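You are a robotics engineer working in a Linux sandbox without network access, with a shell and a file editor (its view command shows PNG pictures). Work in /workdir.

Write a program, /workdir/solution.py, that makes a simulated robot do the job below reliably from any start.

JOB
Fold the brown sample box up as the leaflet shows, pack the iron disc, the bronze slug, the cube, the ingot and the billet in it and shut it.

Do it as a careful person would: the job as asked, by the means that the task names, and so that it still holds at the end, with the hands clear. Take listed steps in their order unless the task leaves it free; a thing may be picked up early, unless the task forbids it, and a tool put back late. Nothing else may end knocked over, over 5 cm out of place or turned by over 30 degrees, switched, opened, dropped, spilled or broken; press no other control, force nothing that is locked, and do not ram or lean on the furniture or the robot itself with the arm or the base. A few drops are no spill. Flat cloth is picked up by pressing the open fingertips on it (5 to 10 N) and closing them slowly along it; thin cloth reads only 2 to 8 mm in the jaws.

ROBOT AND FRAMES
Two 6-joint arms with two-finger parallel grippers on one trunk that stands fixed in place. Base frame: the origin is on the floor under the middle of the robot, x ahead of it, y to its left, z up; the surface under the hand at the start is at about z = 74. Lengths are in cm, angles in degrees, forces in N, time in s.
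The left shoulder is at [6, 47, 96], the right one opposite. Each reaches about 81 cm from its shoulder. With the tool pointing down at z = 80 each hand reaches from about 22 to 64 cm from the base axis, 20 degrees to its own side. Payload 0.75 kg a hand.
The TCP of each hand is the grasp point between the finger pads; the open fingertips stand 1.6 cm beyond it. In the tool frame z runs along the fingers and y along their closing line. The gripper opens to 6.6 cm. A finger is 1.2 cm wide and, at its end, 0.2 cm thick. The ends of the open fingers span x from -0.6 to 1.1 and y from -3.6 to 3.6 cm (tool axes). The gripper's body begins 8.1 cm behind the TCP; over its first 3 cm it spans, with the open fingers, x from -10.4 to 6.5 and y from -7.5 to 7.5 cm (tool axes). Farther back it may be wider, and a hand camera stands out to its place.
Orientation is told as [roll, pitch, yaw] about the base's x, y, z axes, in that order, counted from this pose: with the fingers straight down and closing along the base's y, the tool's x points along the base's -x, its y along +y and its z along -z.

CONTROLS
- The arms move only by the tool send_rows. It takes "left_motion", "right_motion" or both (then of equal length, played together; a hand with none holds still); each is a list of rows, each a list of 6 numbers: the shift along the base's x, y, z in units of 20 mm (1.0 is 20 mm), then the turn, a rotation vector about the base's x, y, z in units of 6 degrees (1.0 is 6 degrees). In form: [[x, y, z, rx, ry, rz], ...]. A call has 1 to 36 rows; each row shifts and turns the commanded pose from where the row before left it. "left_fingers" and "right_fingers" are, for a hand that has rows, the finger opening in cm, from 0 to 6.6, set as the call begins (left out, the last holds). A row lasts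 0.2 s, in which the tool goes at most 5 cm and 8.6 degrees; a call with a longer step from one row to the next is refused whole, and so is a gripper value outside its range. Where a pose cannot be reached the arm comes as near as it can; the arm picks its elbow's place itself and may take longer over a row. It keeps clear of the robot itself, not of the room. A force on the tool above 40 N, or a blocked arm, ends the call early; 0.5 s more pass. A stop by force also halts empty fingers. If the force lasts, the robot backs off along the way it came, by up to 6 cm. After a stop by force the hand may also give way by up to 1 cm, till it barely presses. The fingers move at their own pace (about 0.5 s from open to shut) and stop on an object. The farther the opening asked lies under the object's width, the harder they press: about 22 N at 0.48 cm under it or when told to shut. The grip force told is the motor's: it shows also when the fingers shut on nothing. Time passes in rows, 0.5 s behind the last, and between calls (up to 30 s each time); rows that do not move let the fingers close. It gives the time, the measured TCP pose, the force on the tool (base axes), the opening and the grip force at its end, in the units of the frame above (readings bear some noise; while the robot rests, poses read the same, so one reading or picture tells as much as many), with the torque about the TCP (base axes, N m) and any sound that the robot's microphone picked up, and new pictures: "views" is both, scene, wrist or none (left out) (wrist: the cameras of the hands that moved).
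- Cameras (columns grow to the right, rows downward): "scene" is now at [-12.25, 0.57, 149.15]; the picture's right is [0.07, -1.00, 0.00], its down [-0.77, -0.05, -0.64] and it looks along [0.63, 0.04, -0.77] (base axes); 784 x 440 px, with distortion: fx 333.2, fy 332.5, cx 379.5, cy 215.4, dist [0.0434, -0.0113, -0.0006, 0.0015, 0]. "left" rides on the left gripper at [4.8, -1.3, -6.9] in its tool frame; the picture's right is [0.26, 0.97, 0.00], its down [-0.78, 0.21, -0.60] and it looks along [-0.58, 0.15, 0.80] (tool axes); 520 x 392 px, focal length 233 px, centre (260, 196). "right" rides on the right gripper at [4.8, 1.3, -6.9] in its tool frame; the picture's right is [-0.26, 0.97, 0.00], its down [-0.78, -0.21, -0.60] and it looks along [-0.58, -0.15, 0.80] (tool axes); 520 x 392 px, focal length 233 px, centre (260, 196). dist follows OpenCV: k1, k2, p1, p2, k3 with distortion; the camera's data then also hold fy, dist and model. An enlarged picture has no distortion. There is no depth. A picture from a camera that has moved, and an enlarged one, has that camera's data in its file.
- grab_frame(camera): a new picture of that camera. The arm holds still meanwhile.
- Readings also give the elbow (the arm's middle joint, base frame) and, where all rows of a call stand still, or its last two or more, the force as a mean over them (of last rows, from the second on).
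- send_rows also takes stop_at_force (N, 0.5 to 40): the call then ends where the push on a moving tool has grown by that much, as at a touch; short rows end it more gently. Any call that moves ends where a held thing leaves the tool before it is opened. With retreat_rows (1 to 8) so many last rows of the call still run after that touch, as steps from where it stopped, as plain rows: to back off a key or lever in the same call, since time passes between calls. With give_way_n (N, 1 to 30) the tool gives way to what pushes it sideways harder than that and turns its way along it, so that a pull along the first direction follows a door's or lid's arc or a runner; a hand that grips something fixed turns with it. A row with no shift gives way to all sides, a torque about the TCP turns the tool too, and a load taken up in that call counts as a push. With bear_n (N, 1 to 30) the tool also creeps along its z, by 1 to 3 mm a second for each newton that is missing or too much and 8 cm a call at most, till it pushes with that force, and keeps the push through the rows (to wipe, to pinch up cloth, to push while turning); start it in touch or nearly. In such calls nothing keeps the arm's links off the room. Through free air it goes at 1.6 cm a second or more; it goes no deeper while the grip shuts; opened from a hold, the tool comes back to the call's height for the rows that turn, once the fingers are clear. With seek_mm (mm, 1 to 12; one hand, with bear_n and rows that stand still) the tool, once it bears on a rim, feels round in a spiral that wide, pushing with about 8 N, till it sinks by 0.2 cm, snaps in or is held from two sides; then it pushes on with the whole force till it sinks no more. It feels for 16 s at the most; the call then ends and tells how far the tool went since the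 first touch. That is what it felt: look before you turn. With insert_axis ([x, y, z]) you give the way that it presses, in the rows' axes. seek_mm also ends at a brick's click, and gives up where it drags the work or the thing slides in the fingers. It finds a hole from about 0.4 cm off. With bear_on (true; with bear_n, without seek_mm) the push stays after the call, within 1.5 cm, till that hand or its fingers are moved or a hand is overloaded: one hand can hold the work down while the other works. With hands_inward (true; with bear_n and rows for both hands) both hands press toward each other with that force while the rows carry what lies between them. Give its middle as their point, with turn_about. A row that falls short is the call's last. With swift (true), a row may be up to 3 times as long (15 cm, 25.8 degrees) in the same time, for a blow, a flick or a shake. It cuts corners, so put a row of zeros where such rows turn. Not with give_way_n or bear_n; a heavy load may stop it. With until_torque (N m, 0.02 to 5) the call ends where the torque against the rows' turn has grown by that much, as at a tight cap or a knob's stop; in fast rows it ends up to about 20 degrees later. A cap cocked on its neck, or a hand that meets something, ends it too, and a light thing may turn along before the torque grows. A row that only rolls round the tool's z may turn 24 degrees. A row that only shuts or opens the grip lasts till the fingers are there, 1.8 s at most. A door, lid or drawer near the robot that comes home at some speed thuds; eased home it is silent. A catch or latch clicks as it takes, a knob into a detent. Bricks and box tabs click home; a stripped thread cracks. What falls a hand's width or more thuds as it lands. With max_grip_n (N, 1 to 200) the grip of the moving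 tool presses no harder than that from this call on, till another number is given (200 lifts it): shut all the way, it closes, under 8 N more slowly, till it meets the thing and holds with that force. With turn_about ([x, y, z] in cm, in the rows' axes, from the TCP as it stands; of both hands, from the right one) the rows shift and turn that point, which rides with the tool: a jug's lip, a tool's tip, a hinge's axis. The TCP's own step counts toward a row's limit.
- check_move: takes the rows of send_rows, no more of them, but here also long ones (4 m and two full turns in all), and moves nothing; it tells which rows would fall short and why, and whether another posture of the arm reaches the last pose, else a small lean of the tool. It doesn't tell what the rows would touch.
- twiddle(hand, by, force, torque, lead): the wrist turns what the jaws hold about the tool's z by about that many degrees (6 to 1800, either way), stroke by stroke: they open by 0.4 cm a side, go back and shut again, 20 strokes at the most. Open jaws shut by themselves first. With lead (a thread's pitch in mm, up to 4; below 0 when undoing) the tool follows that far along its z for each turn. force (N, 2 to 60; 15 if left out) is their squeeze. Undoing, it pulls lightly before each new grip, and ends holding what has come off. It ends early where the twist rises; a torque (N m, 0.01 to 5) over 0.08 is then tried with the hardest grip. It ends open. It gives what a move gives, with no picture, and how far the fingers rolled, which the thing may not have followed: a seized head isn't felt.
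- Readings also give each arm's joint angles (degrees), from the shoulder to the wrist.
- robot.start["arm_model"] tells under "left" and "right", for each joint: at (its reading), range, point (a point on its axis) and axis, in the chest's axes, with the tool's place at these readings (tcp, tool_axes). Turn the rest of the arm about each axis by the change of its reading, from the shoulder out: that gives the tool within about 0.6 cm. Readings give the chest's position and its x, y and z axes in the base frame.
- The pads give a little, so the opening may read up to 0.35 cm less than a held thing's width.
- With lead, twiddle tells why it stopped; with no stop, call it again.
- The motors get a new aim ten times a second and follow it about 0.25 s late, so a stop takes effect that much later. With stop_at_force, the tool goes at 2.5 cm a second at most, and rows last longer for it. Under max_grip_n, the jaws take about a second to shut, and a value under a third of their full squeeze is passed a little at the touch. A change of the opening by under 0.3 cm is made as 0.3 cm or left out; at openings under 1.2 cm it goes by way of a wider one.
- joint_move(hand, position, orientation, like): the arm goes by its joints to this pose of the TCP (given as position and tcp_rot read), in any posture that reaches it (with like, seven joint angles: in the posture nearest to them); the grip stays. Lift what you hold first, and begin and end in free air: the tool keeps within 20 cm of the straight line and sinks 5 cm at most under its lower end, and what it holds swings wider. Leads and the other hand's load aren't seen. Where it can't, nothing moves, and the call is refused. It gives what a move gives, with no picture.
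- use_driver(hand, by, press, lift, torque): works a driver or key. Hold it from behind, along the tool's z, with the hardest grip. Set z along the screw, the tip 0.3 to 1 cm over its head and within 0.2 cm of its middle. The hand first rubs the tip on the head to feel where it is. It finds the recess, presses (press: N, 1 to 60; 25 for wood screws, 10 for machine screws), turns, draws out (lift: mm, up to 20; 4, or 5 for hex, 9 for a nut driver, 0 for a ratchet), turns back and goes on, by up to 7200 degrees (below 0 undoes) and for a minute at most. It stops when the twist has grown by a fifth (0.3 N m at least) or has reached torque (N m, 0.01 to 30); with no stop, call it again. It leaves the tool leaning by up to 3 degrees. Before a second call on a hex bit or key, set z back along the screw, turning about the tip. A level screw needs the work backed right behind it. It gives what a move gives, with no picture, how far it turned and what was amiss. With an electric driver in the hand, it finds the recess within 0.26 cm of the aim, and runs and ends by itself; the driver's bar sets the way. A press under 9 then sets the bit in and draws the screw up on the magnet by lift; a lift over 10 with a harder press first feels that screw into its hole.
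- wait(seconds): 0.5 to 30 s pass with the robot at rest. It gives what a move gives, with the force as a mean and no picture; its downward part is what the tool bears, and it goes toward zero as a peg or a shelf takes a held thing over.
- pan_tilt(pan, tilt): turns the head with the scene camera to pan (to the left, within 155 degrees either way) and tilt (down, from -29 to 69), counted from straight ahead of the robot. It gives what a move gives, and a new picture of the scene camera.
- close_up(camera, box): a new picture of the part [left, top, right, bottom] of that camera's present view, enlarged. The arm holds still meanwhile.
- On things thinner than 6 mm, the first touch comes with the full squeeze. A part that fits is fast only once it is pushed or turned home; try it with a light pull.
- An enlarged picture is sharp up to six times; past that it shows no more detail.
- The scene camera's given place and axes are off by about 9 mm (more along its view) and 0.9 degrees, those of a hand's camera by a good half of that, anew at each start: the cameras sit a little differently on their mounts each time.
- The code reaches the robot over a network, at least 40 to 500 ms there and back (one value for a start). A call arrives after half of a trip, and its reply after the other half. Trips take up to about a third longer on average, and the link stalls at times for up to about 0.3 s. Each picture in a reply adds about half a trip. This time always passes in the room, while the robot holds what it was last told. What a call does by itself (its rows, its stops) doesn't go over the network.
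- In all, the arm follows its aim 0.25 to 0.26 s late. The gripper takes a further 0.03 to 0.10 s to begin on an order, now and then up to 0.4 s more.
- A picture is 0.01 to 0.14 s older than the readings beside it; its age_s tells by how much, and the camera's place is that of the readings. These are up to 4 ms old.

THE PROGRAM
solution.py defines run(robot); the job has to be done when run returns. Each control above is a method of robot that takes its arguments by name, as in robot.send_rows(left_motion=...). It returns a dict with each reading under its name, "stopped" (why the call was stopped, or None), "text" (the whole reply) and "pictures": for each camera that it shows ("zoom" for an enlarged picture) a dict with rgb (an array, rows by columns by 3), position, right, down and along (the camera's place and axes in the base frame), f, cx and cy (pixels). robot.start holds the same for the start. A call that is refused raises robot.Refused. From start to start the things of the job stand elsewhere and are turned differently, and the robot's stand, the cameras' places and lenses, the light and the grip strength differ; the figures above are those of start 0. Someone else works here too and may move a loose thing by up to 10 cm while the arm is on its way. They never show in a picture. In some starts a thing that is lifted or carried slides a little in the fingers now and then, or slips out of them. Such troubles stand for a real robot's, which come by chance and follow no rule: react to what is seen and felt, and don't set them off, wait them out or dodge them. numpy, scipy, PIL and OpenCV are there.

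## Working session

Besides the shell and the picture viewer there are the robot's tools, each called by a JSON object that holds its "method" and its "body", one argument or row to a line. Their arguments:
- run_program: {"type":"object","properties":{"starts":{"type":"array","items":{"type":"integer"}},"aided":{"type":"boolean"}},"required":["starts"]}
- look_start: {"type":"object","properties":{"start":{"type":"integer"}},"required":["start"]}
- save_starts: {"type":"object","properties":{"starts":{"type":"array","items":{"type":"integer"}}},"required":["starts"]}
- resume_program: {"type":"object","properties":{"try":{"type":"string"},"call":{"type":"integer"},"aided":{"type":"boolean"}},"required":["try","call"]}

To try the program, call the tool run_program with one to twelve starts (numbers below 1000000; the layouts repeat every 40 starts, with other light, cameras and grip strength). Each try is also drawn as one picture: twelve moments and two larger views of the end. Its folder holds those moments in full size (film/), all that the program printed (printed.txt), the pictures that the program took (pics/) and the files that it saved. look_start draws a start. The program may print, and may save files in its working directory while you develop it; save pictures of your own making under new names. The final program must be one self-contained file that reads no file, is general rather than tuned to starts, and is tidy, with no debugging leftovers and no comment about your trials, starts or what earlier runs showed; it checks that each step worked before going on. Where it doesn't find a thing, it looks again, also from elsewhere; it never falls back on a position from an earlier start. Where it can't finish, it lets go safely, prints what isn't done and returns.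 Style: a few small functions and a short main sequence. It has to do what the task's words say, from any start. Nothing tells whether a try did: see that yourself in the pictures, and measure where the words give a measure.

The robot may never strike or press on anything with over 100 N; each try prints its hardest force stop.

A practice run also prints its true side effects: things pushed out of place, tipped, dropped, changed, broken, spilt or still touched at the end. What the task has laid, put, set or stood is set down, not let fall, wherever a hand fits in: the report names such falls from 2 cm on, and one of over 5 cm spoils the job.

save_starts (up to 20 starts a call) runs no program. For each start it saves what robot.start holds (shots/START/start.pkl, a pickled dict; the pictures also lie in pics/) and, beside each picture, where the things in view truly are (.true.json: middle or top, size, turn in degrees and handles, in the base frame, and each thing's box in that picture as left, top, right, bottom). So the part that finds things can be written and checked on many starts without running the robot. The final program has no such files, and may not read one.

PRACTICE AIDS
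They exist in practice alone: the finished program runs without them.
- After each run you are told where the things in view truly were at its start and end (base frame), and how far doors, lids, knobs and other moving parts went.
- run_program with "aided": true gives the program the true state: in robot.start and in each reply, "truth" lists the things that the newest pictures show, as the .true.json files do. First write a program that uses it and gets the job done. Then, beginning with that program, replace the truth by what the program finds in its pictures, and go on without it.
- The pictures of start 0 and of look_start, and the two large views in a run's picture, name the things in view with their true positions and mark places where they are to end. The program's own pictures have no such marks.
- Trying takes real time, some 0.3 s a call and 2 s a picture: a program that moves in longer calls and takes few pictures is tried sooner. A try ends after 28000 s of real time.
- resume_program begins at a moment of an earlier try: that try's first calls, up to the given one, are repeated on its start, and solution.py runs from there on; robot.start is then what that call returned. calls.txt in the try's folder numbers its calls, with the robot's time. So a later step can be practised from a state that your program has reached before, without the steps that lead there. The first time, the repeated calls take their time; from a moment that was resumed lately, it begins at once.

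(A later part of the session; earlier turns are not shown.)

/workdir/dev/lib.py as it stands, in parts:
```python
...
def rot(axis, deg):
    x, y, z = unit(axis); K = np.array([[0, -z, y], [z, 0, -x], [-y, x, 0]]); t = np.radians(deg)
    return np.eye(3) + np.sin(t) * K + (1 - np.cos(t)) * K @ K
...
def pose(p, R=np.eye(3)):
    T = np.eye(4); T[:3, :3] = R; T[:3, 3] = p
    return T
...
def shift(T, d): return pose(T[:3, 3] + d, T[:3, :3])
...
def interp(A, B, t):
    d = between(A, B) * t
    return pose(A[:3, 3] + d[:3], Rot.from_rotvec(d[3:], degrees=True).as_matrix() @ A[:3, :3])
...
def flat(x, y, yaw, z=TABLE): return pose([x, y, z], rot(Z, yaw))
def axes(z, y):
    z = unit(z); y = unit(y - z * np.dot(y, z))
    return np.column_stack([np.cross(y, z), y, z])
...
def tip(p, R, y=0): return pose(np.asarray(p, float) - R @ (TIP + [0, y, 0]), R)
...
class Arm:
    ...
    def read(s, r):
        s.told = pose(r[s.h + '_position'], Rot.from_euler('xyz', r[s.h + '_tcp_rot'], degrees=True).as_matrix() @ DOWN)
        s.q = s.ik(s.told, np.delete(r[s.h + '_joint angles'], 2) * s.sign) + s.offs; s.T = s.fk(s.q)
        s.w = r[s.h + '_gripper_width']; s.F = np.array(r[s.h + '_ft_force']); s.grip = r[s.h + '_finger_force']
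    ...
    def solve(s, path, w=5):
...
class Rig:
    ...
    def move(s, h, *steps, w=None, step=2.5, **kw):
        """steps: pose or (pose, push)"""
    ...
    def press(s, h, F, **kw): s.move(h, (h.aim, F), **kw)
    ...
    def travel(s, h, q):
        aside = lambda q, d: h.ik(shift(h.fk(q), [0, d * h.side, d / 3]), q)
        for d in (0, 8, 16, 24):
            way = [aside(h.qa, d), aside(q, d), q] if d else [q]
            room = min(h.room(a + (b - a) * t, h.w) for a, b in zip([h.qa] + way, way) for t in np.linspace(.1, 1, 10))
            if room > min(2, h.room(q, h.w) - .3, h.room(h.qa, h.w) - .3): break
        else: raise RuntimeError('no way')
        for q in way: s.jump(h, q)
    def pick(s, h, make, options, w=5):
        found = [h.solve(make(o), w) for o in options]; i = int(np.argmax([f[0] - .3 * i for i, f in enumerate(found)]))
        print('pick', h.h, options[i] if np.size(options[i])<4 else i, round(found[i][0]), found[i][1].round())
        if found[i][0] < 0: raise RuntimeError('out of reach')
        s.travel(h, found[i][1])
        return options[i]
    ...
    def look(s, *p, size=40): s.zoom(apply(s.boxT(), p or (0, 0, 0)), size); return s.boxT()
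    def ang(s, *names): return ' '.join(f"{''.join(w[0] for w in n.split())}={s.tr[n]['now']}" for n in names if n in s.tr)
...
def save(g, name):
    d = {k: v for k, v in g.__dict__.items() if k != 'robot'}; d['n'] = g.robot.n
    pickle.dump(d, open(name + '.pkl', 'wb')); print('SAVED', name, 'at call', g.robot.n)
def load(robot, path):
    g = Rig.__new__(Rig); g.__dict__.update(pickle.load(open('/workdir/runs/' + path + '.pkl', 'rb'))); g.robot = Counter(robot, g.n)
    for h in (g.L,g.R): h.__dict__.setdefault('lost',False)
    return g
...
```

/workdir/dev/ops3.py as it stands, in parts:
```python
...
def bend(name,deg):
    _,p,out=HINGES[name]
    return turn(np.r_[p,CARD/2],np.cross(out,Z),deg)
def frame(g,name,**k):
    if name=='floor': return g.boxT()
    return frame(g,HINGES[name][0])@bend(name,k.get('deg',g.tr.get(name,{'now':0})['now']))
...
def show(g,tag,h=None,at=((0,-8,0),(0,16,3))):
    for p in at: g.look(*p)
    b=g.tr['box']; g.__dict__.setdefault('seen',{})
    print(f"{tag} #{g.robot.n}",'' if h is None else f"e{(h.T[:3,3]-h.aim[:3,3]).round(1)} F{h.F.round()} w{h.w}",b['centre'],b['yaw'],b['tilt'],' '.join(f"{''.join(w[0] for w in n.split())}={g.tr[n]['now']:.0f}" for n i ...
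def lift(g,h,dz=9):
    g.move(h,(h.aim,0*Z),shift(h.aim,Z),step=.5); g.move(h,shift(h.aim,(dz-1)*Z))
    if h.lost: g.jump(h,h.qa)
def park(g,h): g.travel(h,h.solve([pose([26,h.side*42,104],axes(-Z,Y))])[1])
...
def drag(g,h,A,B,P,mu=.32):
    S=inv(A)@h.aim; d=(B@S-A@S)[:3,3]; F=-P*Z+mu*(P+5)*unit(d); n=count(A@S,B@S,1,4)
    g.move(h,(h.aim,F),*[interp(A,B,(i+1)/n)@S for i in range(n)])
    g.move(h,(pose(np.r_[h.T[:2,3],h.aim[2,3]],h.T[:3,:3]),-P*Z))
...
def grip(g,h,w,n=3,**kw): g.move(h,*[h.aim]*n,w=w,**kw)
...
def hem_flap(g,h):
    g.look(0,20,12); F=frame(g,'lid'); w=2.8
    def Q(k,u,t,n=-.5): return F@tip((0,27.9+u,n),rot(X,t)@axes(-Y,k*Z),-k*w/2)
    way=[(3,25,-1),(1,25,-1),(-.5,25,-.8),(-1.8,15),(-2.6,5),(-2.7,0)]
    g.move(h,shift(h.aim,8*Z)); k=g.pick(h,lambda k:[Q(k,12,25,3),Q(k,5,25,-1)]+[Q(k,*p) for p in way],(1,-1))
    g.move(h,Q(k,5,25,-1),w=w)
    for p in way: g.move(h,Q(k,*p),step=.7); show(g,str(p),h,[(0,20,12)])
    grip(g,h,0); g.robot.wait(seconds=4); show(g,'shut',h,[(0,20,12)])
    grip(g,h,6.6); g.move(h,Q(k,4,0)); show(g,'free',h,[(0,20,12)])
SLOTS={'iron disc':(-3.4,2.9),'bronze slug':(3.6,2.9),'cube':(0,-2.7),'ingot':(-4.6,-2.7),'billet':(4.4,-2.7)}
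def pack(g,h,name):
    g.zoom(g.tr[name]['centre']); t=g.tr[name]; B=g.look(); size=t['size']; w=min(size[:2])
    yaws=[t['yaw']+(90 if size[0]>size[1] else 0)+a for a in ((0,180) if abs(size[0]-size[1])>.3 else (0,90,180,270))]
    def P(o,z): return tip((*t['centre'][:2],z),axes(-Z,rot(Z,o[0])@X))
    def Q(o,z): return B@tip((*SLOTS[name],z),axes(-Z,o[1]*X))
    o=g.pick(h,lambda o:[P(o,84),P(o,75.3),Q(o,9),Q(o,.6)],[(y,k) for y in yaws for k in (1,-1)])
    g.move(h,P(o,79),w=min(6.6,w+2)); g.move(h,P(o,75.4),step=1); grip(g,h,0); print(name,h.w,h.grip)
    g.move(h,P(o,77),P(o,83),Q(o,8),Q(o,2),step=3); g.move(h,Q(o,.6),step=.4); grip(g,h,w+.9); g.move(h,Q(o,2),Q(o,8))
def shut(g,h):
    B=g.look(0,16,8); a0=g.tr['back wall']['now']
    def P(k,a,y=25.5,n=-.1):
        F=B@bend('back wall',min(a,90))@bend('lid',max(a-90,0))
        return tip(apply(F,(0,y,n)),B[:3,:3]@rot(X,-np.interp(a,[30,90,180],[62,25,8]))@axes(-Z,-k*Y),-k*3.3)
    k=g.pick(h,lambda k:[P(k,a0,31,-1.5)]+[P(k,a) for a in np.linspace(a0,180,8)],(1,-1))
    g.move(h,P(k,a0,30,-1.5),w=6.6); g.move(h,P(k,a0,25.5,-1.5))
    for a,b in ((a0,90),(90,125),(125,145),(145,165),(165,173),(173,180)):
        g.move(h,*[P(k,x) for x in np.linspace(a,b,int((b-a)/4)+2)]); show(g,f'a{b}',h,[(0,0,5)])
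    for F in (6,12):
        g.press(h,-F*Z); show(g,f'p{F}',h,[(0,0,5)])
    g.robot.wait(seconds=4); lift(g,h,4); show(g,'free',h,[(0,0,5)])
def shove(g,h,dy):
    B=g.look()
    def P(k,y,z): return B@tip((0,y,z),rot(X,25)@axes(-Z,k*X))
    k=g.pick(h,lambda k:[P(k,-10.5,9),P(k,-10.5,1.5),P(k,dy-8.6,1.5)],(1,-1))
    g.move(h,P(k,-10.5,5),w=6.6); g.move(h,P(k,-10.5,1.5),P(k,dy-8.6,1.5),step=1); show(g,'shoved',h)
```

{"method": "resume_program", "body": {
  "try": "077_start0",
  "call": 428,
  "aided": true
}}

```text
start 0: the program ran to its end; ended at 719 s after 40 calls; force stops 0; side effects: samples tray was pushed out of place; picture: runs/082_start0/film.png
truly, at the start (base frame, cm): brown sample box middle [40.3, -19.9, 74.1], turned -179.0 degrees; iron disc middle [47.8, 10.4, 75.9], turned -101.0 degrees; brown sample box inside top [40.3, -20.1, 74.3], turned -179.0 degrees; bronze slug middle [43.4, 18.3, 75.9], turned -94.0 degrees; cube middle [39.4, 10.2, 76.0], turned -87.0 degrees; ingot middle [35.0, 18.1, 75.9], turned -80.0 degrees; billet middle [31.0, 10.0, 75.9], turned -73.0 degrees; round robin board middle [39.2, 14.2, 74.5], turned -89.0 degrees; brown sample box inner wall middle [40.1, -4.4, 74.1], turned to 0.0 degrees (shut 90.0, open 0.0); brown sample box right side middle [28.9, -20.1, 74.1], turned to 0.0 degrees (shut 90.0, open 0.0); brown sample box right front ear middle [28.7, -9.4, 74.1], turned to -0.0 degrees (shut 90.0, open 0.0); brown sample box wall top middle [40.1, -6.9, 74.1], turned to -0.0 degrees (shut 90.0, open 0.0); brown sample box front wall middle [40.1, -9.5, 74.1], turned to -0.0 degrees (shut 90.0, open 0.0); brown sample box right back ear middle [29.0, -30.5, 74.1], turned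 to 0.0 degrees (shut 90.0, open 0.0); brown sample box back wall middle [40.4, -30.4, 74.1], turned to -0.0 degrees (shut 90.0, open 0.0); brown sample box left side middle [51.7, -19.8, 74.1], turned to 0.0 degrees (shut 90.0, open 0.0)
truly, at the end (base frame, cm): brown sample box middle [37.5, 6.4, 74.1], turned -179.0 degrees; iron disc middle [49.9, 23.7, 75.9], turned -97.0 degrees; brown sample box inside top [37.5, 6.2, 74.3], turned -179.0 degrees; bronze slug middle [45.0, 31.3, 75.9], turned -90.0 degrees; cube middle [41.6, 22.9, 76.0], turned -82.0 degrees; ingot middle [36.5, 31.4, 75.9], turned -76.0 degrees; billet middle [33.2, 22.1, 75.9], turned -68.0 degrees; brown sample box wall top middle [37.4, 14.2, 78.6], turned to 92.5 degrees (shut 90.0, open 0.0); brown sample box inner wall middle [37.4, 13.9, 76.4], turned to 86.6 degrees (shut 90.0, open 0.0); brown sample box front wall middle [37.4, 14.6, 76.4], turned to 89.4 degrees (shut 90.0, open 0.0); brown sample box right front ear middle [31.1, 14.1, 76.4], turned to 89.6 degrees (shut 90.0, open 0.0); brown sample box right side middle [28.3, 6.3, 76.4], turned to 89.6 degrees (shut 90.0, open 0.0); brown sample box left side middle [46.7, 6.5, 76.4], turned to 89.4 degrees (shut 90.0, open 0.0); brown sample box right back ear middle [30.9, -1.3, 76.4], turned to 95.1 degrees (shut 90.0, open 0.0); brown sample box left back ear middle [44.2, -1.2, 76.4], turned to 93.3 degrees (shut 90.0, open 0.0); brown sample box back wall middle [37.6, -3.7, 75.4], turned to 33.1 degrees (shut 90.0, open 0.0)
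truly, parts that move: brown sample box inner wall turns from 90 (shut) to 0 (open) degrees: 0 at the start, 0 to 90.4 on the way, 86.6 at the end; brown sample box right side turns from 90 (shut) to 0 (open) degrees: 0 at the start, 0 to 89.6 on the way, 89.6 at the end; brown sample box right front ear turns from 90 (shut) to 0 (open) degrees: -0 at the start, -0 to 89.6 on the way, 89.6 at the end; brown sample box wall top turns from 90 (shut) to 0 (open) degrees: -0 at the start, -0 to 92.5 on the way, 92.5 at the end; brown sample box front wall turns from 90 (shut) to 0 (open) degrees: -0 at the start, -0 to 89.4 on the way, 89.4 at the end; brown sample box right back ear turns from 90 (shut) to 0 (open) degrees: 0 at the start, 0 to 95.1 on the way, 95.1 at the end; brown sample box back wall turns from 90 (shut) to 0 (open) degrees: -0 at the start, -0 to 37 on the way, 33.1 at the end; brown sample box left side turns from 90 (shut) to 0 (open) degrees: 0 at the start, 0 to 89.4 on the way, 89.4 at the end
pick right -1 0 [  38.   22.   84.   -0.   74. -142.]
top #436 e[-0.1  0.2 -0.1] F[-5. -6.  1.] w0.23 [42.3, 5.3, 74.1] 180.0 0 bw=33 lf=132
free #440 e[-0.1  0.  -0.1] F[-1. -0. -3.] w2.01 [42.3, 5.3, 74.1] 180.0 0 l=-2 lf=77
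SAVED flap at call 440
pick right 1 20 [ 12.   8. 106.  37.  63.  -4.]
(3, 25, -1) #446 e[-0.  0.  0.] F[-4. -4.  0.] w2.81 [42.3, 5.3, 74.1] 180.0 0 bw=27
(1, 25, -1) #448 e[ 0.  -0.  -0.1] F[-4. -3.  1.] w2.81 [42.3, 5.3, 74.1] 180.0 0 
(-0.5, 25, -0.8) #450 e[ 0.1 -0.3  0. ] F[-6. -8.  6.] w2.89 [42.3, 5.3, 74.1] 180.0 0 
(-1.8, 15) #452 e[ 0.7 -1.4  0. ] F[ -2. -17.  11.] w2.96 [42.5, 5.6, 74.1] -179.0 0 l=-16
(-2.6, 5) #454 e[ 0.2 -0.2 -0.1] F[ 0. -0.  2.] w2.7 [42.5, 5.6, 74.1] -179.0 0 l=-5 lf=64
(-2.7, 0) #456 e[ 0.1 -0.2 -0.1] F[ 1. -1.  2.] w2.74 [42.5, 5.6, 74.1] -179.0 0 lf=58
shut #459 e[ 0.2 -0.2 -0.2] F[ 1. -1.  3.] w0.19 [42.5, 5.6, 74.1] -179.0 0 lf=9
free #462 e[ 0.1  0.  -0.2] F[ 4.  2. -4.] w6.57 [42.5, 5.6, 74.1] -179.0 0 lf=29
SAVED folded at call 468
```

```bash
cd /workdir; sed -i 's/    g.look(0,20,12); F=frame(g,.lid.); w=2.8/    g.look(0,8,2); g.look(0,20,12); F=frame(g,"lid"); w=2.8; print(g.ang("back wall","lid"))/' dev/ops3.py
cat > solution.py <<'E'
import sys; sys.path.insert(0,'/workdir/dev')
from ops3 import *
def run(robot):
    g=load(robot,'082_start0/flap'); R=g.R; L=g.L
    hem_flap(g,R); park(g,R); drag(g,L,g.look(),flat(37,7,180),20); lift(g,L); save(g,'folded')
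    if g.tr['lid flap']['now']<85: return
    for n in SLOTS:
        for i in range(3):
            try: pack(g,L,n); break
            except RuntimeError as e: print(e,L.w); grip(g,L,6); lift(g,L,4)
    shove(g,L,11); lift(g,L); park(g,L); save(g,'shoved')
    shut(g,R); save(g,'shut')
E
```

```text
(no output)
```

{"method": "resume_program", "body": {
  "try": "082_start0",
  "call": 440,
  "aided": true
}}

```text
start 0: the program ran to its end; ended at 720 s after 29 calls; force stops 0; side effects: samples tray was pushed out of place; picture: runs/083_start0/film.png
truly, at the start (base frame, cm): brown sample box middle [40.3, -19.9, 74.1], turned -179.0 degrees; iron disc middle [47.8, 10.4, 75.9], turned -101.0 degrees; brown sample box inside top [40.3, -20.1, 74.3], turned -179.0 degrees; bronze slug middle [43.4, 18.3, 75.9], turned -94.0 degrees; cube middle [39.4, 10.2, 76.0], turned -87.0 degrees; ingot middle [35.0, 18.1, 75.9], turned -80.0 degrees; billet middle [31.0, 10.0, 75.9], turned -73.0 degrees; round robin board middle [39.2, 14.2, 74.5], turned -89.0 degrees; brown sample box inner wall middle [40.1, -4.4, 74.1], turned to 0.0 degrees (shut 90.0, open 0.0); brown sample box right side middle [28.9, -20.1, 74.1], turned to 0.0 degrees (shut 90.0, open 0.0); brown sample box right front ear middle [28.7, -9.4, 74.1], turned to -0.0 degrees (shut 90.0, open 0.0); brown sample box wall top middle [40.1, -6.9, 74.1], turned to -0.0 degrees (shut 90.0, open 0.0); brown sample box front wall middle [40.1, -9.5, 74.1], turned to -0.0 degrees (shut 90.0, open 0.0); brown sample box right back ear middle [29.0, -30.5, 74.1], turned to 0.0 degrees (shut 90.0, open 0.0); brown sample box back wall middle [40.4, -30.4, 74.1], turned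 to -0.0 degrees (shut 90.0, open 0.0); brown sample box left side middle [51.7, -19.8, 74.1], turned to 0.0 degrees (shut 90.0, open 0.0)
truly, at the end (base frame, cm): brown sample box middle [37.5, 6.4, 74.1], turned -179.0 degrees; iron disc middle [49.9, 23.7, 75.9], turned -97.0 degrees; brown sample box inside top [37.5, 6.2, 74.3], turned -179.0 degrees; bronze slug middle [45.0, 31.3, 75.9], turned -90.0 degrees; cube middle [41.6, 22.9, 76.0], turned -82.0 degrees; ingot middle [36.5, 31.4, 75.9], turned -76.0 degrees; billet middle [33.2, 22.1, 75.9], turned -68.0 degrees; brown sample box wall top middle [37.4, 14.2, 78.6], turned to 92.5 degrees (shut 90.0, open 0.0); brown sample box inner wall middle [37.4, 13.8, 76.4], turned to 86.6 degrees (shut 90.0, open 0.0); brown sample box front wall middle [37.4, 14.6, 76.4], turned to 89.4 degrees (shut 90.0, open 0.0); brown sample box right front ear middle [31.1, 14.1, 76.4], turned to 89.6 degrees (shut 90.0, open 0.0); brown sample box right side middle [28.4, 6.2, 76.4], turned to 89.6 degrees (shut 90.0, open 0.0); brown sample box left side middle [46.7, 6.5, 76.4], turned to 89.4 degrees (shut 90.0, open 0.0); brown sample box right back ear middle [31.1, -1.4, 76.4], turned to 95.1 degrees (shut 90.0, open 0.0); brown sample box left back ear middle [44.3, -1.2, 76.4], turned to 93.3 degrees (shut 90.0, open 0.0); brown sample box back wall middle [37.7, -3.7, 75.4], turned to 32.8 degrees (shut 90.0, open 0.0)
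truly, parts that move: brown sample box inner wall turns from 90 (shut) to 0 (open) degrees: 0 at the start, 0 to 90.4 on the way, 86.6 at the end; brown sample box right side turns from 90 (shut) to 0 (open) degrees: 0 at the start, 0 to 89.6 on the way, 89.6 at the end; brown sample box right front ear turns from 90 (shut) to 0 (open) degrees: -0 at the start, -0 to 89.6 on the way, 89.6 at the end; brown sample box wall top turns from 90 (shut) to 0 (open) degrees: -0 at the start, -0 to 92.5 on the way, 92.5 at the end; brown sample box front wall turns from 90 (shut) to 0 (open) degrees: -0 at the start, -0 to 89.4 on the way, 89.4 at the end; brown sample box right back ear turns from 90 (shut) to 0 (open) degrees: 0 at the start, 0 to 95.1 on the way, 95.1 at the end; brown sample box back wall turns from 90 (shut) to 0 (open) degrees: -0 at the start, -0 to 37.1 on the way, 32.8 at the end; brown sample box left side turns from 90 (shut) to 0 (open) degrees: 0 at the start, 0 to 89.4 on the way, 89.4 at the end
bw=33.4 l=-1.6
pick right 1 20 [ 12.   8. 106.  37.  63.  -4.]
(3, 25, -1) #447 e[-0.   0.1 -0. ] F[-5. -2.  1.] w2.81 [42.3, 5.3, 74.1] 180.0 0 bw=27
(1, 25, -1) #449 e[-0.   0.1 -0.1] F[-4. -1.  1.] w2.81 [42.3, 5.3, 74.1] 180.0 0 
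(-0.5, 25, -0.8) #451 e[ 0.2 -0.4 -0.1] F[-6. -9.  4.] w2.89 [42.3, 5.3, 74.1] 180.0 0 
(-1.8, 15) #453 e[ 0.7 -1.3  0.1] F[  1. -16.  10.] w2.96 [42.5, 5.5, 74.1] -179.0 0 l=-15
(-2.6, 5) #455 e[ 0.  -0.2 -0.2] F[ 0. -1.  2.] w2.74 [42.5, 5.6, 74.1] -179.0 0 l=-6 lf=65
(-2.7, 0) #457 e[ 0.  -0.1 -0.1] F[ 0. -1.  3.] w2.81 [42.5, 5.6, 74.1] -179.0 0 lf=62
shut #460 e[ 0.  -0.2 -0.3] F[ 0. -1.  1.] w0.19 [42.5, 5.6, 74.1] -179.0 0 lf=9
free #463 e[ 0.1  0.1 -0.2] F[ 4.  0. -3.] w6.57 [42.5, 5.6, 74.1] -179.0 0 lf=30
SAVED folded at call 469
```

```bash
cd /workdir; python - <<'E'
s=open('dev/ops3.py').read()
s=s.replace("F@tip((0,27.9+u,n),rot(X,t)@axes(-Y,k*Z),-k*w/2)","F@tip((0,27.9+u,n),rot(X,-t*.6)@axes(-Y,k*Z),-k*w/2)")
s=s.replace("""    g.move(h,Q(k,5,25,-1),w=w)
""","""    g.look(0,8,2); g.look(0,20,12); F=frame(g,"lid"); print(g.ang("back wall","lid")); g.move(h,Q(k,5,25,-1),w=w)
""").replace("g.move(h,shift(h.aim,8*Z)); k=g.pick(h,lambda k:[Q(k,12,25,3)","g.move(h,shift(h.aim,[0,-10,10])); k=g.pick(h,lambda k:[Q(k,14,25,3)")
open('dev/ops3.py','w').write(s)
E
```

```text
(no output)
```

{"method": "resume_program", "body": {
  "try": "082_start0",
  "call": 440,
  "aided": true
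}}

```text
start 0: the program ran to its end; ended at 848 s after 114 calls; force stops 0; side effects: samples tray was pushed out of place; sample box lid is still touched; picture: runs/084_start0/film.png
truly, at the start (base frame, cm): brown sample box middle [40.3, -19.9, 74.1], turned -179.0 degrees; iron disc middle [47.8, 10.4, 75.9], turned -101.0 degrees; brown sample box inside top [40.3, -20.1, 74.3], turned -179.0 degrees; bronze slug middle [43.4, 18.3, 75.9], turned -94.0 degrees; cube middle [39.4, 10.2, 76.0], turned -87.0 degrees; ingot middle [35.0, 18.1, 75.9], turned -80.0 degrees; billet middle [31.0, 10.0, 75.9], turned -73.0 degrees; round robin board middle [39.2, 14.2, 74.5], turned -89.0 degrees; brown sample box inner wall middle [40.1, -4.4, 74.1], turned to 0.0 degrees (shut 90.0, open 0.0); brown sample box right side middle [28.9, -20.1, 74.1], turned to 0.0 degrees (shut 90.0, open 0.0); brown sample box right front ear middle [28.7, -9.4, 74.1], turned to -0.0 degrees (shut 90.0, open 0.0); brown sample box wall top middle [40.1, -6.9, 74.1], turned to -0.0 degrees (shut 90.0, open 0.0); brown sample box front wall middle [40.1, -9.5, 74.1], turned to -0.0 degrees (shut 90.0, open 0.0); brown sample box right back ear middle [29.0, -30.5, 74.1], turned to 0.0 degrees (shut 90.0, open 0.0); brown sample box back wall middle [40.4, -30.4, 74.1], turned to -0.0 degrees (shut 90.0, open 0.0); brown sample box left side middle [51.7, -19.8, 74.1], turned to 0.0 degrees (shut 90.0, open 0.0)
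truly, at the end (base frame, cm): brown sample box middle [37.6, -4.5, 74.1], turned 180.0 degrees; brown sample box inside top [37.6, -4.7, 74.3], turned 180.0 degrees; brown sample box lid flap middle [37.6, 1.9, 81.2], turned to 100.3 degrees (shut 90.0, open 0.0); brown sample box wall top middle [37.6, 3.4, 78.6], turned to 92.7 degrees (shut 90.0, open 0.0); brown sample box inner wall middle [37.6, 3.0, 76.4], turned to 86.3 degrees (shut 90.0, open 0.0); brown sample box front wall middle [37.6, 3.7, 76.4], turned to 89.4 degrees (shut 90.0, open 0.0); brown sample box lid middle [37.6, -5.7, 80.8], turned to 77.7 degrees (shut 90.0, open 0.0); brown sample box right front ear middle [31.3, 3.4, 76.4], turned to 89.6 degrees (shut 90.0, open 0.0); brown sample box left lid wing middle [46.0, -4.9, 79.3], turned to 100.8 degrees (shut 90.0, open 0.0); brown sample box right lid wing middle [29.3, -4.9, 79.3], turned to 102.8 degrees (shut 90.0, open 0.0); brown sample box left side middle [46.8, -4.5, 76.4], turned to 89.6 degrees (shut 90.0, open 0.0); brown sample box right side middle [28.4, -4.5, 76.4], turned to 89.7 degrees (shut 90.0, open 0.0); brown sample box back wall middle [37.6, -12.8, 76.4], turned to 85.7 degrees (shut 90.0, open 0.0); brown sample box left back ear middle [44.2, -12.3, 76.4], turned to 91.7 degrees (shut 90.0, open 0.0); brown sample box right back ear middle [31.0, -12.2, 76.4], turned to 91.7 degrees (shut 90.0, open 0.0); round robin board middle [41.1, 26.9, 74.5], turned -85.0 degrees
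truly, parts that move: brown sample box inner wall turns from 90 (shut) to 0 (open) degrees: 0 at the start, 0 to 90.4 on the way, 86.3 at the end; brown sample box right side turns from 90 (shut) to 0 (open) degrees: 0 at the start, 0 to 89.7 on the way, 89.7 at the end; brown sample box right front ear turns from 90 (shut) to 0 (open) degrees: -0 at the start, -0 to 89.6 on the way, 89.6 at the end; brown sample box wall top turns from 90 (shut) to 0 (open) degrees: -0 at the start, -0 to 92.8 on the way, 92.7 at the end; brown sample box front wall turns from 90 (shut) to 0 (open) degrees: -0 at the start, -0 to 89.4 on the way, 89.4 at the end; brown sample box right back ear turns from 90 (shut) to 0 (open) degrees: 0 at the start, 0 to 95.1 on the way, 91.7 at the end; brown sample box back wall turns from 90 (shut) to 0 (open) degrees: -0 at the start, -0 to 90.7 on the way, 85.7 at the end; brown sample box left side turns from 90 (shut) to 0 (open) degrees: 0 at the start, 0 to 89.6 on the way, 89.6 at the end
bw=33.4 l=-1.6
pick right 1 20 [ -5.  18. 115.  74.  82. -43.]
bw=26.7 l=-1.6
(3, 25, -1) #449 e[ 0.1  0.  -0.1] F[-4. -1.  3.] w2.81 [42.3, 5.3, 74.1] 180.0 0 bw=27
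(1, 25, -1) #451 e[ 0.1  0.  -0.1] F[-4. -0.  4.] w2.81 [42.3, 5.3, 74.1] 180.0 0 
(-0.5, 25, -0.8) #453 e[ 0.1 -0.1 -0.1] F[-4. -3.  3.] w2.81 [42.3, 5.3, 74.1] 180.0 0 lf=81
(-1.8, 15) #455 e[ 0.3 -0.2  0.1] F[ 3. -3. -1.] w2.81 [42.3, 5.3, 74.1] 180.0 0 lf=123
(-2.6, 5) #457 e[ 0.3 -0.2  0. ] F[ 1. -2.  0.] w2.81 [42.3, 5.3, 74.1] 180.0 0 lf=132
(-2.7, 0) #459 e[ 0.2 -0.2 -0. ] F[ 1. -3. -1.] w2.81 [42.3, 5.3, 74.1] 180.0 0 lf=135
shut #462 e[ 0.2 -0.1  0. ] F[ 0. -2. -1.] w0.49 [42.3, 5.3, 74.1] 180.0 0 lf=172
free #465 e[ 0.   0.1 -0.2] F[ 5. -0. -4.] w6.57 [42.3, 5.3, 74.1] 180.0 0 lf=100
SAVED folded at call 471
pick left (83.0, 1) 15 [-28.  35.  77.   0.  68. -21.]
iron disc 3.99 21.7
pick left (0.0, -1) 20 [-22.  22. 100.   0.  58.  68.]
bronze slug 3.08 22.3
pick left (-82.0, -1) 20 [-34.  23.  99.   0.  59. 138.]
cube 2.13 21.7
pick left (14.0, -1) 20 [-28.  10. 119.   0.  51.  48.]
ingot 2.58 22.0
pick left (22.0, 1) 20 [-43.  14. 112.   0.  53.  25.]
billet 1.75 21.8
pick left 1 20 [-33.  19. 113. -34.  39. -98.]
shoved #527 e[ 0.   0.1 -0.2] F[-3.  6.  1.] w6.61 [37.6, -4.4, 74.1] 180.0 0 wt=93 iw=86 bw=32
SAVED shoved at call 530
pick right 1 15 [ -6.  18. 127.  68.  70. -53.]
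a90 #536 e[-0.  -0.2 -0. ] F[-5. -4. -0.] w6.61 [37.6, -4.5, 74.1] 180.0 0 bw=84 l=7
a125 #538 e[ 0.  -0.2 -0.1] F[-4. -6.  0.] w6.57 [37.6, -4.5, 74.1] 180.0 0 bw=91 l=32
a145 #540 e[ 0.  -0.1 -0.1] F[-5. -7.  0.] w6.57 [37.6, -4.5, 74.1] 180.0 0 l=53
a165 #542 e[ 0.  -0.2 -0.1] F[-6. -8.  0.] w6.61 [37.6, -4.5, 74.1] 180.0 0 l=74
a173 #544 e[ 0.1 -0.1 -0.1] F[-6. -8.  1.] w6.57 [37.6, -4.5, 74.1] 180.0 0 l=82
a180 #546 e[-0.  -0.1 -0. ] F[-5. -8.  1.] w6.57 [37.6, -4.5, 74.1] 180.0 0 l=90
p6 #548 e[-0.2 -0.3 -0.6] F[2. 5. 7.] w6.54 [37.6, -4.5, 74.1] 180.0 0 l=92
p12 #550 e[-0.2 -0.3 -0.6] F[ 1.  2. 12.] w6.54 [37.6, -4.5, 74.1] 180.0 0 
free #554 e[-0.1 -0.  -0.2] F[-1. -1. -3.] w6.57 [37.6, -4.5, 74.1] 180.0 0 l=78
SAVED shut at call 554
```

```bash
cd /workdir
python - <<'E'
s=open('dev/ops3.py').read()
a=s.index('def shut('); b=s.index('def shove')
s=s[:a]+'''def shut(g,h,w=6,ua=-5.4,be=63):
    B=g.look(0,8,2); g.look(0,16,8); a0=g.tr['back wall']['now']+.77*g.tr['lid']['now']
    def P(k,a,u,b,n=-.05):
        return B@bend('back wall',min(a,90))@bend('lid',max(a-90,0))@tip((0,27.9+u,n),rot(X,-b)@axes(-Y,k*Z),-k*w/2)
    ways=[[(a0,2,8,-1.5),(a0,-2.2,8,-1.5)],[(a,-2.2,np.interp(a,[a0,100],[8,be+3])) for a in np.linspace(a0,100,16)],
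          [(102,-3.2,be+3)],[(104,-4.4,be+2)],[(106,ua,be)],[(a,ua,be) for a in np.linspace(106,140,9)],[(a,ua,be) for a in np.linspace(140,163,7)],
          [(167,ua,be)],[(170,ua,be)],[(173,ua,be+6)],[(176,ua,be+16)],[(180,ua,96)]]
    k=g.pick(h,lambda k:[P(k,a0,9,8,-1.5)]+[P(k,*p) for way in ways for p in way],(1,-1))
    for way in ways: g.move(h,*[P(k,*p) for p in way],w=w,step=1.5); show(g,str(np.round(way[-1])),h,[(0,0,5),(0,8,14)] if way[-1][0]<150 else [(0,0,5)])
    g.press(h,-6*Z); g.robot.wait(seconds=4); show(g,'press',h,[(0,0,5)]); lift(g,h,6); g.robot.wait(seconds=4); show(g,'free',h,[(0,0,5)])
'''+s[b:]
s=s.replace("def P(k,y,z): return B@tip((0,y,z),rot(X,25)@axes(-Z,k*X))","def P(k,y,z): return B@tip((0,y,z),rot(X,35)@axes(-Z,k*X))")
open('dev/ops3.py','w').write(s)
E
cat > solution.py <<'E'
import sys; sys.path.insert(0,'/workdir/dev')
from ops3 import *
def run(robot):
    g=load(robot,'077_start0/flap'); R=g.R; L=g.L
    lift(g,R); park(g,R); drag(g,L,g.look(),flat(37,7,180),20); lift(g,L)
    for n in SLOTS:
        for i in range(3):
            try: pack(g,L,n); break
            except RuntimeError as e: print(e,L.w); grip(g,L,6); lift(g,L,4)
    g.travel(R,R.solve([pose([36,-55,110],axes(-Z,Y))])[1])
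    shove(g,L,20); lift(g,L); park(g,L); save(g,'shoved')
    shut(g,R); save(g,'shut')
E
```

```text
(no output)
```

{"method": "resume_program", "body": {
  "try": "077_start0",
  "call": 428,
  "aided": true
}}

```text
start 0: the program ran to its end; ended at 814 s after 108 calls; force stops 0; side effects: samples tray was pushed out of place; picture: runs/085_start0/film.png
truly, at the start (base frame, cm): brown sample box middle [40.3, -19.9, 74.1], turned -179.0 degrees; iron disc middle [47.8, 10.4, 75.9], turned -101.0 degrees; brown sample box inside top [40.3, -20.1, 74.3], turned -179.0 degrees; bronze slug middle [43.4, 18.3, 75.9], turned -94.0 degrees; cube middle [39.4, 10.2, 76.0], turned -87.0 degrees; ingot middle [35.0, 18.1, 75.9], turned -80.0 degrees; billet middle [31.0, 10.0, 75.9], turned -73.0 degrees; round robin board middle [39.2, 14.2, 74.5], turned -89.0 degrees; brown sample box inner wall middle [40.1, -4.4, 74.1], turned to 0.0 degrees (shut 90.0, open 0.0); brown sample box right side middle [28.9, -20.1, 74.1], turned to 0.0 degrees (shut 90.0, open 0.0); brown sample box right front ear middle [28.7, -9.4, 74.1], turned to -0.0 degrees (shut 90.0, open 0.0); brown sample box wall top middle [40.1, -6.9, 74.1], turned to -0.0 degrees (shut 90.0, open 0.0); brown sample box front wall middle [40.1, -9.5, 74.1], turned to -0.0 degrees (shut 90.0, open 0.0); brown sample box right back ear middle [29.0, -30.5, 74.1], turned to 0.0 degrees (shut 90.0, open 0.0); brown sample box back wall middle [40.4, -30.4, 74.1], turned to -0.0 degrees (shut 90.0, open 0.0); brown sample box left side middle [51.7, -19.8, 74.1], turned to 0.0 degrees (shut 90.0, open 0.0)
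truly, at the end (base frame, cm): brown sample box middle [37.7, -13.3, 74.1], turned 180.0 degrees; billet middle [33.3, -9.9, 75.2], turned 89.0 degrees; brown sample box lid flap middle [37.7, -6.3, 80.4], turned to 87.6 degrees (shut 90.0, open 0.0); brown sample box lid middle [37.7, -14.3, 80.4], turned to 81.0 degrees (shut 90.0, open 0.0); brown sample box wall top middle [37.7, -5.4, 78.6], turned to 94.9 degrees (shut 90.0, open 0.0); brown sample box inner wall middle [37.7, -5.8, 76.4], turned to 84.1 degrees (shut 90.0, open 0.0); brown sample box front wall middle [37.7, -5.1, 76.4], turned to 89.3 degrees (shut 90.0, open 0.0); brown sample box left lid wing middle [46.0, -13.7, 78.8], turned to 100.7 degrees (shut 90.0, open 0.0); brown sample box right lid wing middle [29.3, -13.5, 78.8], turned to 102.7 degrees (shut 90.0, open 0.0); brown sample box right front ear middle [31.4, -5.4, 76.4], turned to 89.6 degrees (shut 90.0, open 0.0); brown sample box left side middle [46.8, -13.3, 76.4], turned to 89.7 degrees (shut 90.0, open 0.0); brown sample box right side middle [28.5, -13.2, 76.4], turned to 89.7 degrees (shut 90.0, open 0.0); brown sample box back wall middle [37.6, -21.6, 76.4], turned to 85.9 degrees (shut 90.0, open 0.0); brown sample box left back ear middle [44.2, -21.2, 76.4], turned to 89.4 degrees (shut 90.0, open 0.0); brown sample box right back ear middle [31.0, -21.0, 76.4], turned to 89.3 degrees (shut 90.0, open 0.0); round robin board middle [41.1, 26.9, 74.5], turned -85.0 degrees
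truly, parts that move: brown sample box inner wall turns from 90 (shut) to 0 (open) degrees: 0 at the start, 0 to 90.4 on the way, 84.1 at the end; brown sample box right side turns from 90 (shut) to 0 (open) degrees: 0 at the start, 0 to 89.7 on the way, 89.7 at the end; brown sample box right front ear turns from 90 (shut) to 0 (open) degrees: -0 at the start, -0 to 89.6 on the way, 89.6 at the end; brown sample box wall top turns from 90 (shut) to 0 (open) degrees: -0 at the start, -0 to 94.9 on the way, 94.9 at the end; brown sample box front wall turns from 90 (shut) to 0 (open) degrees: -0 at the start, -0 to 89.4 on the way, 89.3 at the end; brown sample box right back ear turns from 90 (shut) to 0 (open) degrees: 0 at the start, 0 to 95.1 on the way, 89.3 at the end; brown sample box back wall turns from 90 (shut) to 0 (open) degrees: -0 at the start, -0 to 90.7 on the way, 85.9 at the end; brown sample box left side turns from 90 (shut) to 0 (open) degrees: 0 at the start, 0 to 89.7 on the way, 89.7 at the end
pick left (83.0, 1) 15 [-28.  35.  77.   0.  68. -21.]
iron disc 4.03 21.7
pick left (0.0, -1) 20 [-22.  22. 100.   0.  58.  68.]
bronze slug 3.08 22.0
pick left (-82.0, -1) 20 [-34.  23.  99.   0.  59. 138.]
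cube 2.13 22.4
pick left (14.0, -1) 20 [-28.  10. 119.   0.  51.  48.]
ingot 2.58 21.3
pick left (22.0, 1) 19 [-43.  14. 112.   0.  53.  25.]
billet 1.75 21.6
pick left 1 20 [-29.  19. 118. -54.  38. -76.]
shoved #493 e[-0.1  0.3 -0.3] F[-4.  6.  2.] w6.61 [37.5, -13.2, 74.1] 180.0 0 wt=92 iw=87 bw=33
SAVED shoved at call 496
pick right 1 20 [-30.  21. 116.  52.  90. -54.]
[32. -2.  8. -2.] #502 e[0.1 0.  0. ] F[ 1. -2.  3.] w6.0 [37.5, -13.4, 74.1] 180.0 0 
[100.  -2.  66.] #505 e[ 0.1 -0.1 -0.1] F[-4. -3.  1.] w6.0 [37.5, -13.4, 74.1] 180.0 0 bw=91 l=8
[102.  -3.  66.] #508 e[ 0.1 -0.1  0. ] F[-4. -3.  1.] w6.0 [37.5, -13.4, 74.1] 180.0 0 l=9
[104.  -4.  65.] #511 e[0.1 0.  0.2] F[-3. -2.  2.] w6.04 [37.5, -13.4, 74.1] 180.0 0 l=11 lf=71
[106.  -5.  63.] #514 e[0.2 0.1 0.3] F[-4. -2.  4.] w6.08 [37.5, -13.4, 74.1] 180.0 0 l=13 lf=92
[140.  -5.  63.] #517 e[0.1 0.1 0.3] F[-3. -3.  2.] w6.04 [37.5, -13.4, 74.1] 180.0 0 l=49
[163.  -5.  63.] #519 e[0.1 0.  0.2] F[-4. -4.  1.] w6.08 [37.5, -13.4, 74.1] 180.0 0 l=76
[167.  -5.  63.] #521 e[0.  0.1 0.2] F[-3. -5.  1.] w6.04 [37.5, -13.5, 74.1] 180.0 0 l=80 lf=89
[170.  -5.  63.] #523 e[0.  0.1 0.6] F[-6. -7.  6.] w6.12 [37.5, -13.5, 74.1] 180.0 0 
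[173.  -5.  69.] #525 e[0.  0.  1.1] F[0. 4. 7.] w6.12 [37.5, -13.5, 74.1] 180.0 0 
[176.  -5.  79.] #527 e[0.2 0.2 1.6] F[ 0.  2. 12.] w6.12 [37.6, -13.3, 74.1] 179.0 0 lf=88
[180.  -5.  96.] #529 e[0.2 0.5 2.4] F[-4. -2. 19.] w6.08 [37.6, -13.3, 74.1] 179.0 0 l=76 lf=93
press #532 e[0.2 0.5 2.4] F[-5. -4. 36.] w6.04 [37.7, -13.3, 74.1] 180.0 0 wt=95 iw=84
free #536 e[ 0.1 -0.2 -0.1] F[-1. -1. -3.] w6.0 [37.7, -13.3, 74.1] 180.0 0 l=81 lf=88
SAVED shut at call 536
```

```bash
cd /workdir
python - <<'E'
s=open('dev/ops3.py').read()
s=s.replace("def shut(g,h,w=6,ua=-5.4,be=63)","def shut(g,h,w=6,ua=-6.1,be=63)")
s=s.replace("show(g,str(np.round(way[-1])),h,[(0,0,5),(0,8,14)] if way[-1][0]<150 else [(0,0,5)])","way[-1][0]>105 and show(g,str(np.round(way[-1])),h,[(0,0,5),(0,8,14)] if way[-1][0]<150 else [(0,-3,5),(0,8,2)])")
open('dev/ops3.py','w').write(s)
E
cat > solution.py <<'E'
import sys; sys.path.insert(0,'/workdir/dev')
from ops3 import *
def run(robot):
    g=load(robot,'085_start0/shoved'); R=g.R; L=g.L
    shut(g,R); save(g,'shut'); park(g,R); g.robot.wait(seconds=20); show(g,'end',None,[(0,-3,5),(0,8,2)])
E
```

```text
(no output)
```

{"method": "resume_program", "body": {
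  "try": "085_start0",
  "call": 496,
  "aided": true
}}

```text
start 0: the program ran to its end; ended at 838 s after 42 calls; force stops 0; side effects: samples tray was pushed out of place; picture: runs/086_start0/film.png
truly, at the start (base frame, cm): brown sample box middle [40.3, -19.9, 74.1], turned -179.0 degrees; iron disc middle [47.8, 10.4, 75.9], turned -101.0 degrees; brown sample box inside top [40.3, -20.1, 74.3], turned -179.0 degrees; bronze slug middle [43.4, 18.3, 75.9], turned -94.0 degrees; cube middle [39.4, 10.2, 76.0], turned -87.0 degrees; ingot middle [35.0, 18.1, 75.9], turned -80.0 degrees; billet middle [31.0, 10.0, 75.9], turned -73.0 degrees; round robin board middle [39.2, 14.2, 74.5], turned -89.0 degrees; brown sample box inner wall middle [40.1, -4.4, 74.1], turned to 0.0 degrees (shut 90.0, open 0.0); brown sample box right side middle [28.9, -20.1, 74.1], turned to 0.0 degrees (shut 90.0, open 0.0); brown sample box right front ear middle [28.7, -9.4, 74.1], turned to -0.0 degrees (shut 90.0, open 0.0); brown sample box wall top middle [40.1, -6.9, 74.1], turned to -0.0 degrees (shut 90.0, open 0.0); brown sample box front wall middle [40.1, -9.5, 74.1], turned to -0.0 degrees (shut 90.0, open 0.0); brown sample box right back ear middle [29.0, -30.5, 74.1], turned to 0.0 degrees (shut 90.0, open 0.0); brown sample box back wall middle [40.4, -30.4, 74.1], turned to -0.0 degrees (shut 90.0, open 0.0); brown sample box left side middle [51.7, -19.8, 74.1], turned to 0.0 degrees (shut 90.0, open 0.0)
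truly, at the end (base frame, cm): brown sample box middle [37.5, -13.5, 74.1], turned -180.0 degrees; brown sample box inside top [37.5, -13.7, 74.3], turned -180.0 degrees; brown sample box right back ear middle [30.9, -21.3, 76.4], turned to 89.4 degrees (shut 90.0, open 0.0); brown sample box back wall middle [37.5, -21.8, 76.4], turned to 87.4 degrees (shut 90.0, open 0.0); round robin board middle [41.1, 26.9, 74.5], turned -85.0 degrees; brown sample box left back ear middle [44.1, -21.3, 76.4], turned to 89.4 degrees (shut 90.0, open 0.0); brown sample box right lid wing middle [29.1, -14.0, 76.6], turned to 102.1 degrees (shut 90.0, open 0.0); brown sample box lid middle [37.5, -14.2, 78.3], turned to 95.1 degrees (shut 90.0, open 0.0); brown sample box right side middle [28.3, -13.5, 76.4], turned to 89.6 degrees (shut 90.0, open 0.0); brown sample box left lid wing middle [45.9, -14.0, 76.6], turned to 100.2 degrees (shut 90.0, open 0.0)
truly, parts that move: brown sample box inner wall turns from 90 (shut) to 0 (open) degrees: 0 at the start, 0 to 90.4 on the way, 86.7 at the end; brown sample box right side turns from 90 (shut) to 0 (open) degrees: 0 at the start, 0 to 89.6 on the way, 89.6 at the end; brown sample box right front ear turns from 90 (shut) to 0 (open) degrees: -0 at the start, -0 to 89.6 on the way, 89.6 at the end; brown sample box wall top turns from 90 (shut) to 0 (open) degrees: -0 at the start, -0 to 92.5 on the way, 92.4 at the end; brown sample box front wall turns from 90 (shut) to 0 (open) degrees: -0 at the start, -0 to 89.4 on the way, 89.4 at the end; brown sample box right back ear turns from 90 (shut) to 0 (open) degrees: 0 at the start, 0 to 95.1 on the way, 89.4 at the end; brown sample box back wall turns from 90 (shut) to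 0 (open) degrees: -0 at the start, -0 to 90.7 on the way, 87.4 at the end; brown sample box left side turns from 90 (shut) to 0 (open) degrees: 0 at the start, 0 to 89.6 on the way, 89.6 at the end
pick right 1 20 [-30.  21. 116.  52.  90. -54.]
[106.  -6.  63.] #506 e[0.2 0.2 0.4] F[-3. -1.  4.] w6.08 [37.5, -13.3, 74.1] 180.0 0 bw=91 l=14 lf=103
[140.  -6.  63.] #509 e[0.1 0.2 0.4] F[-4. -3.  3.] w6.08 [37.5, -13.3, 74.1] 180.0 0 bw=89 l=50 lf=104
[163.  -6.  63.] #512 e[0.1 0.1 0.2] F[-3. -6.  2.] w6.12 [37.5, -13.3, 74.1] 180.0 0 l=76
[167.  -6.  63.] #515 e[0.  0.1 0.2] F[-3. -5.  2.] w6.08 [37.5, -13.4, 74.1] 180.0 0 l=80 lf=103
[170.  -6.  63.] #518 e[0.  0.2 0.2] F[-4. -4.  2.] w6.08 [37.5, -13.4, 74.1] 180.0 0 l=83
[173.  -6.  69.] #521 e[0.  0.2 0.2] F[ 6.  8. -0.] w6.12 [37.5, -13.5, 74.1] -180.0 0 l=85 lf=96
[176.  -6.  79.] #524 e[-0.   0.2  0.4] F[4. 7. 2.] w6.04 [37.5, -13.5, 74.1] -180.0 0 l=87 lf=90
[180.  -6.  96.] #527 e[0.  0.1 0.2] F[4. 6. 0.] w5.97 [37.5, -13.5, 74.1] -180.0 0 l=92 lf=88
press #530 e[-0.1 -0.2 -0.4] F[3. 3. 5.] w5.97 [37.5, -13.5, 74.1] -180.0 0 l=95 lf=84
free #534 e[ 0.  -0.1 -0.1] F[-1. -0. -3.] w6.0 [37.5, -13.5, 74.1] -180.0 0 
SAVED shut at call 534
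end #538  [37.5, -13.5, 74.1] -180.0 0 rbe=89 lbe=89
```

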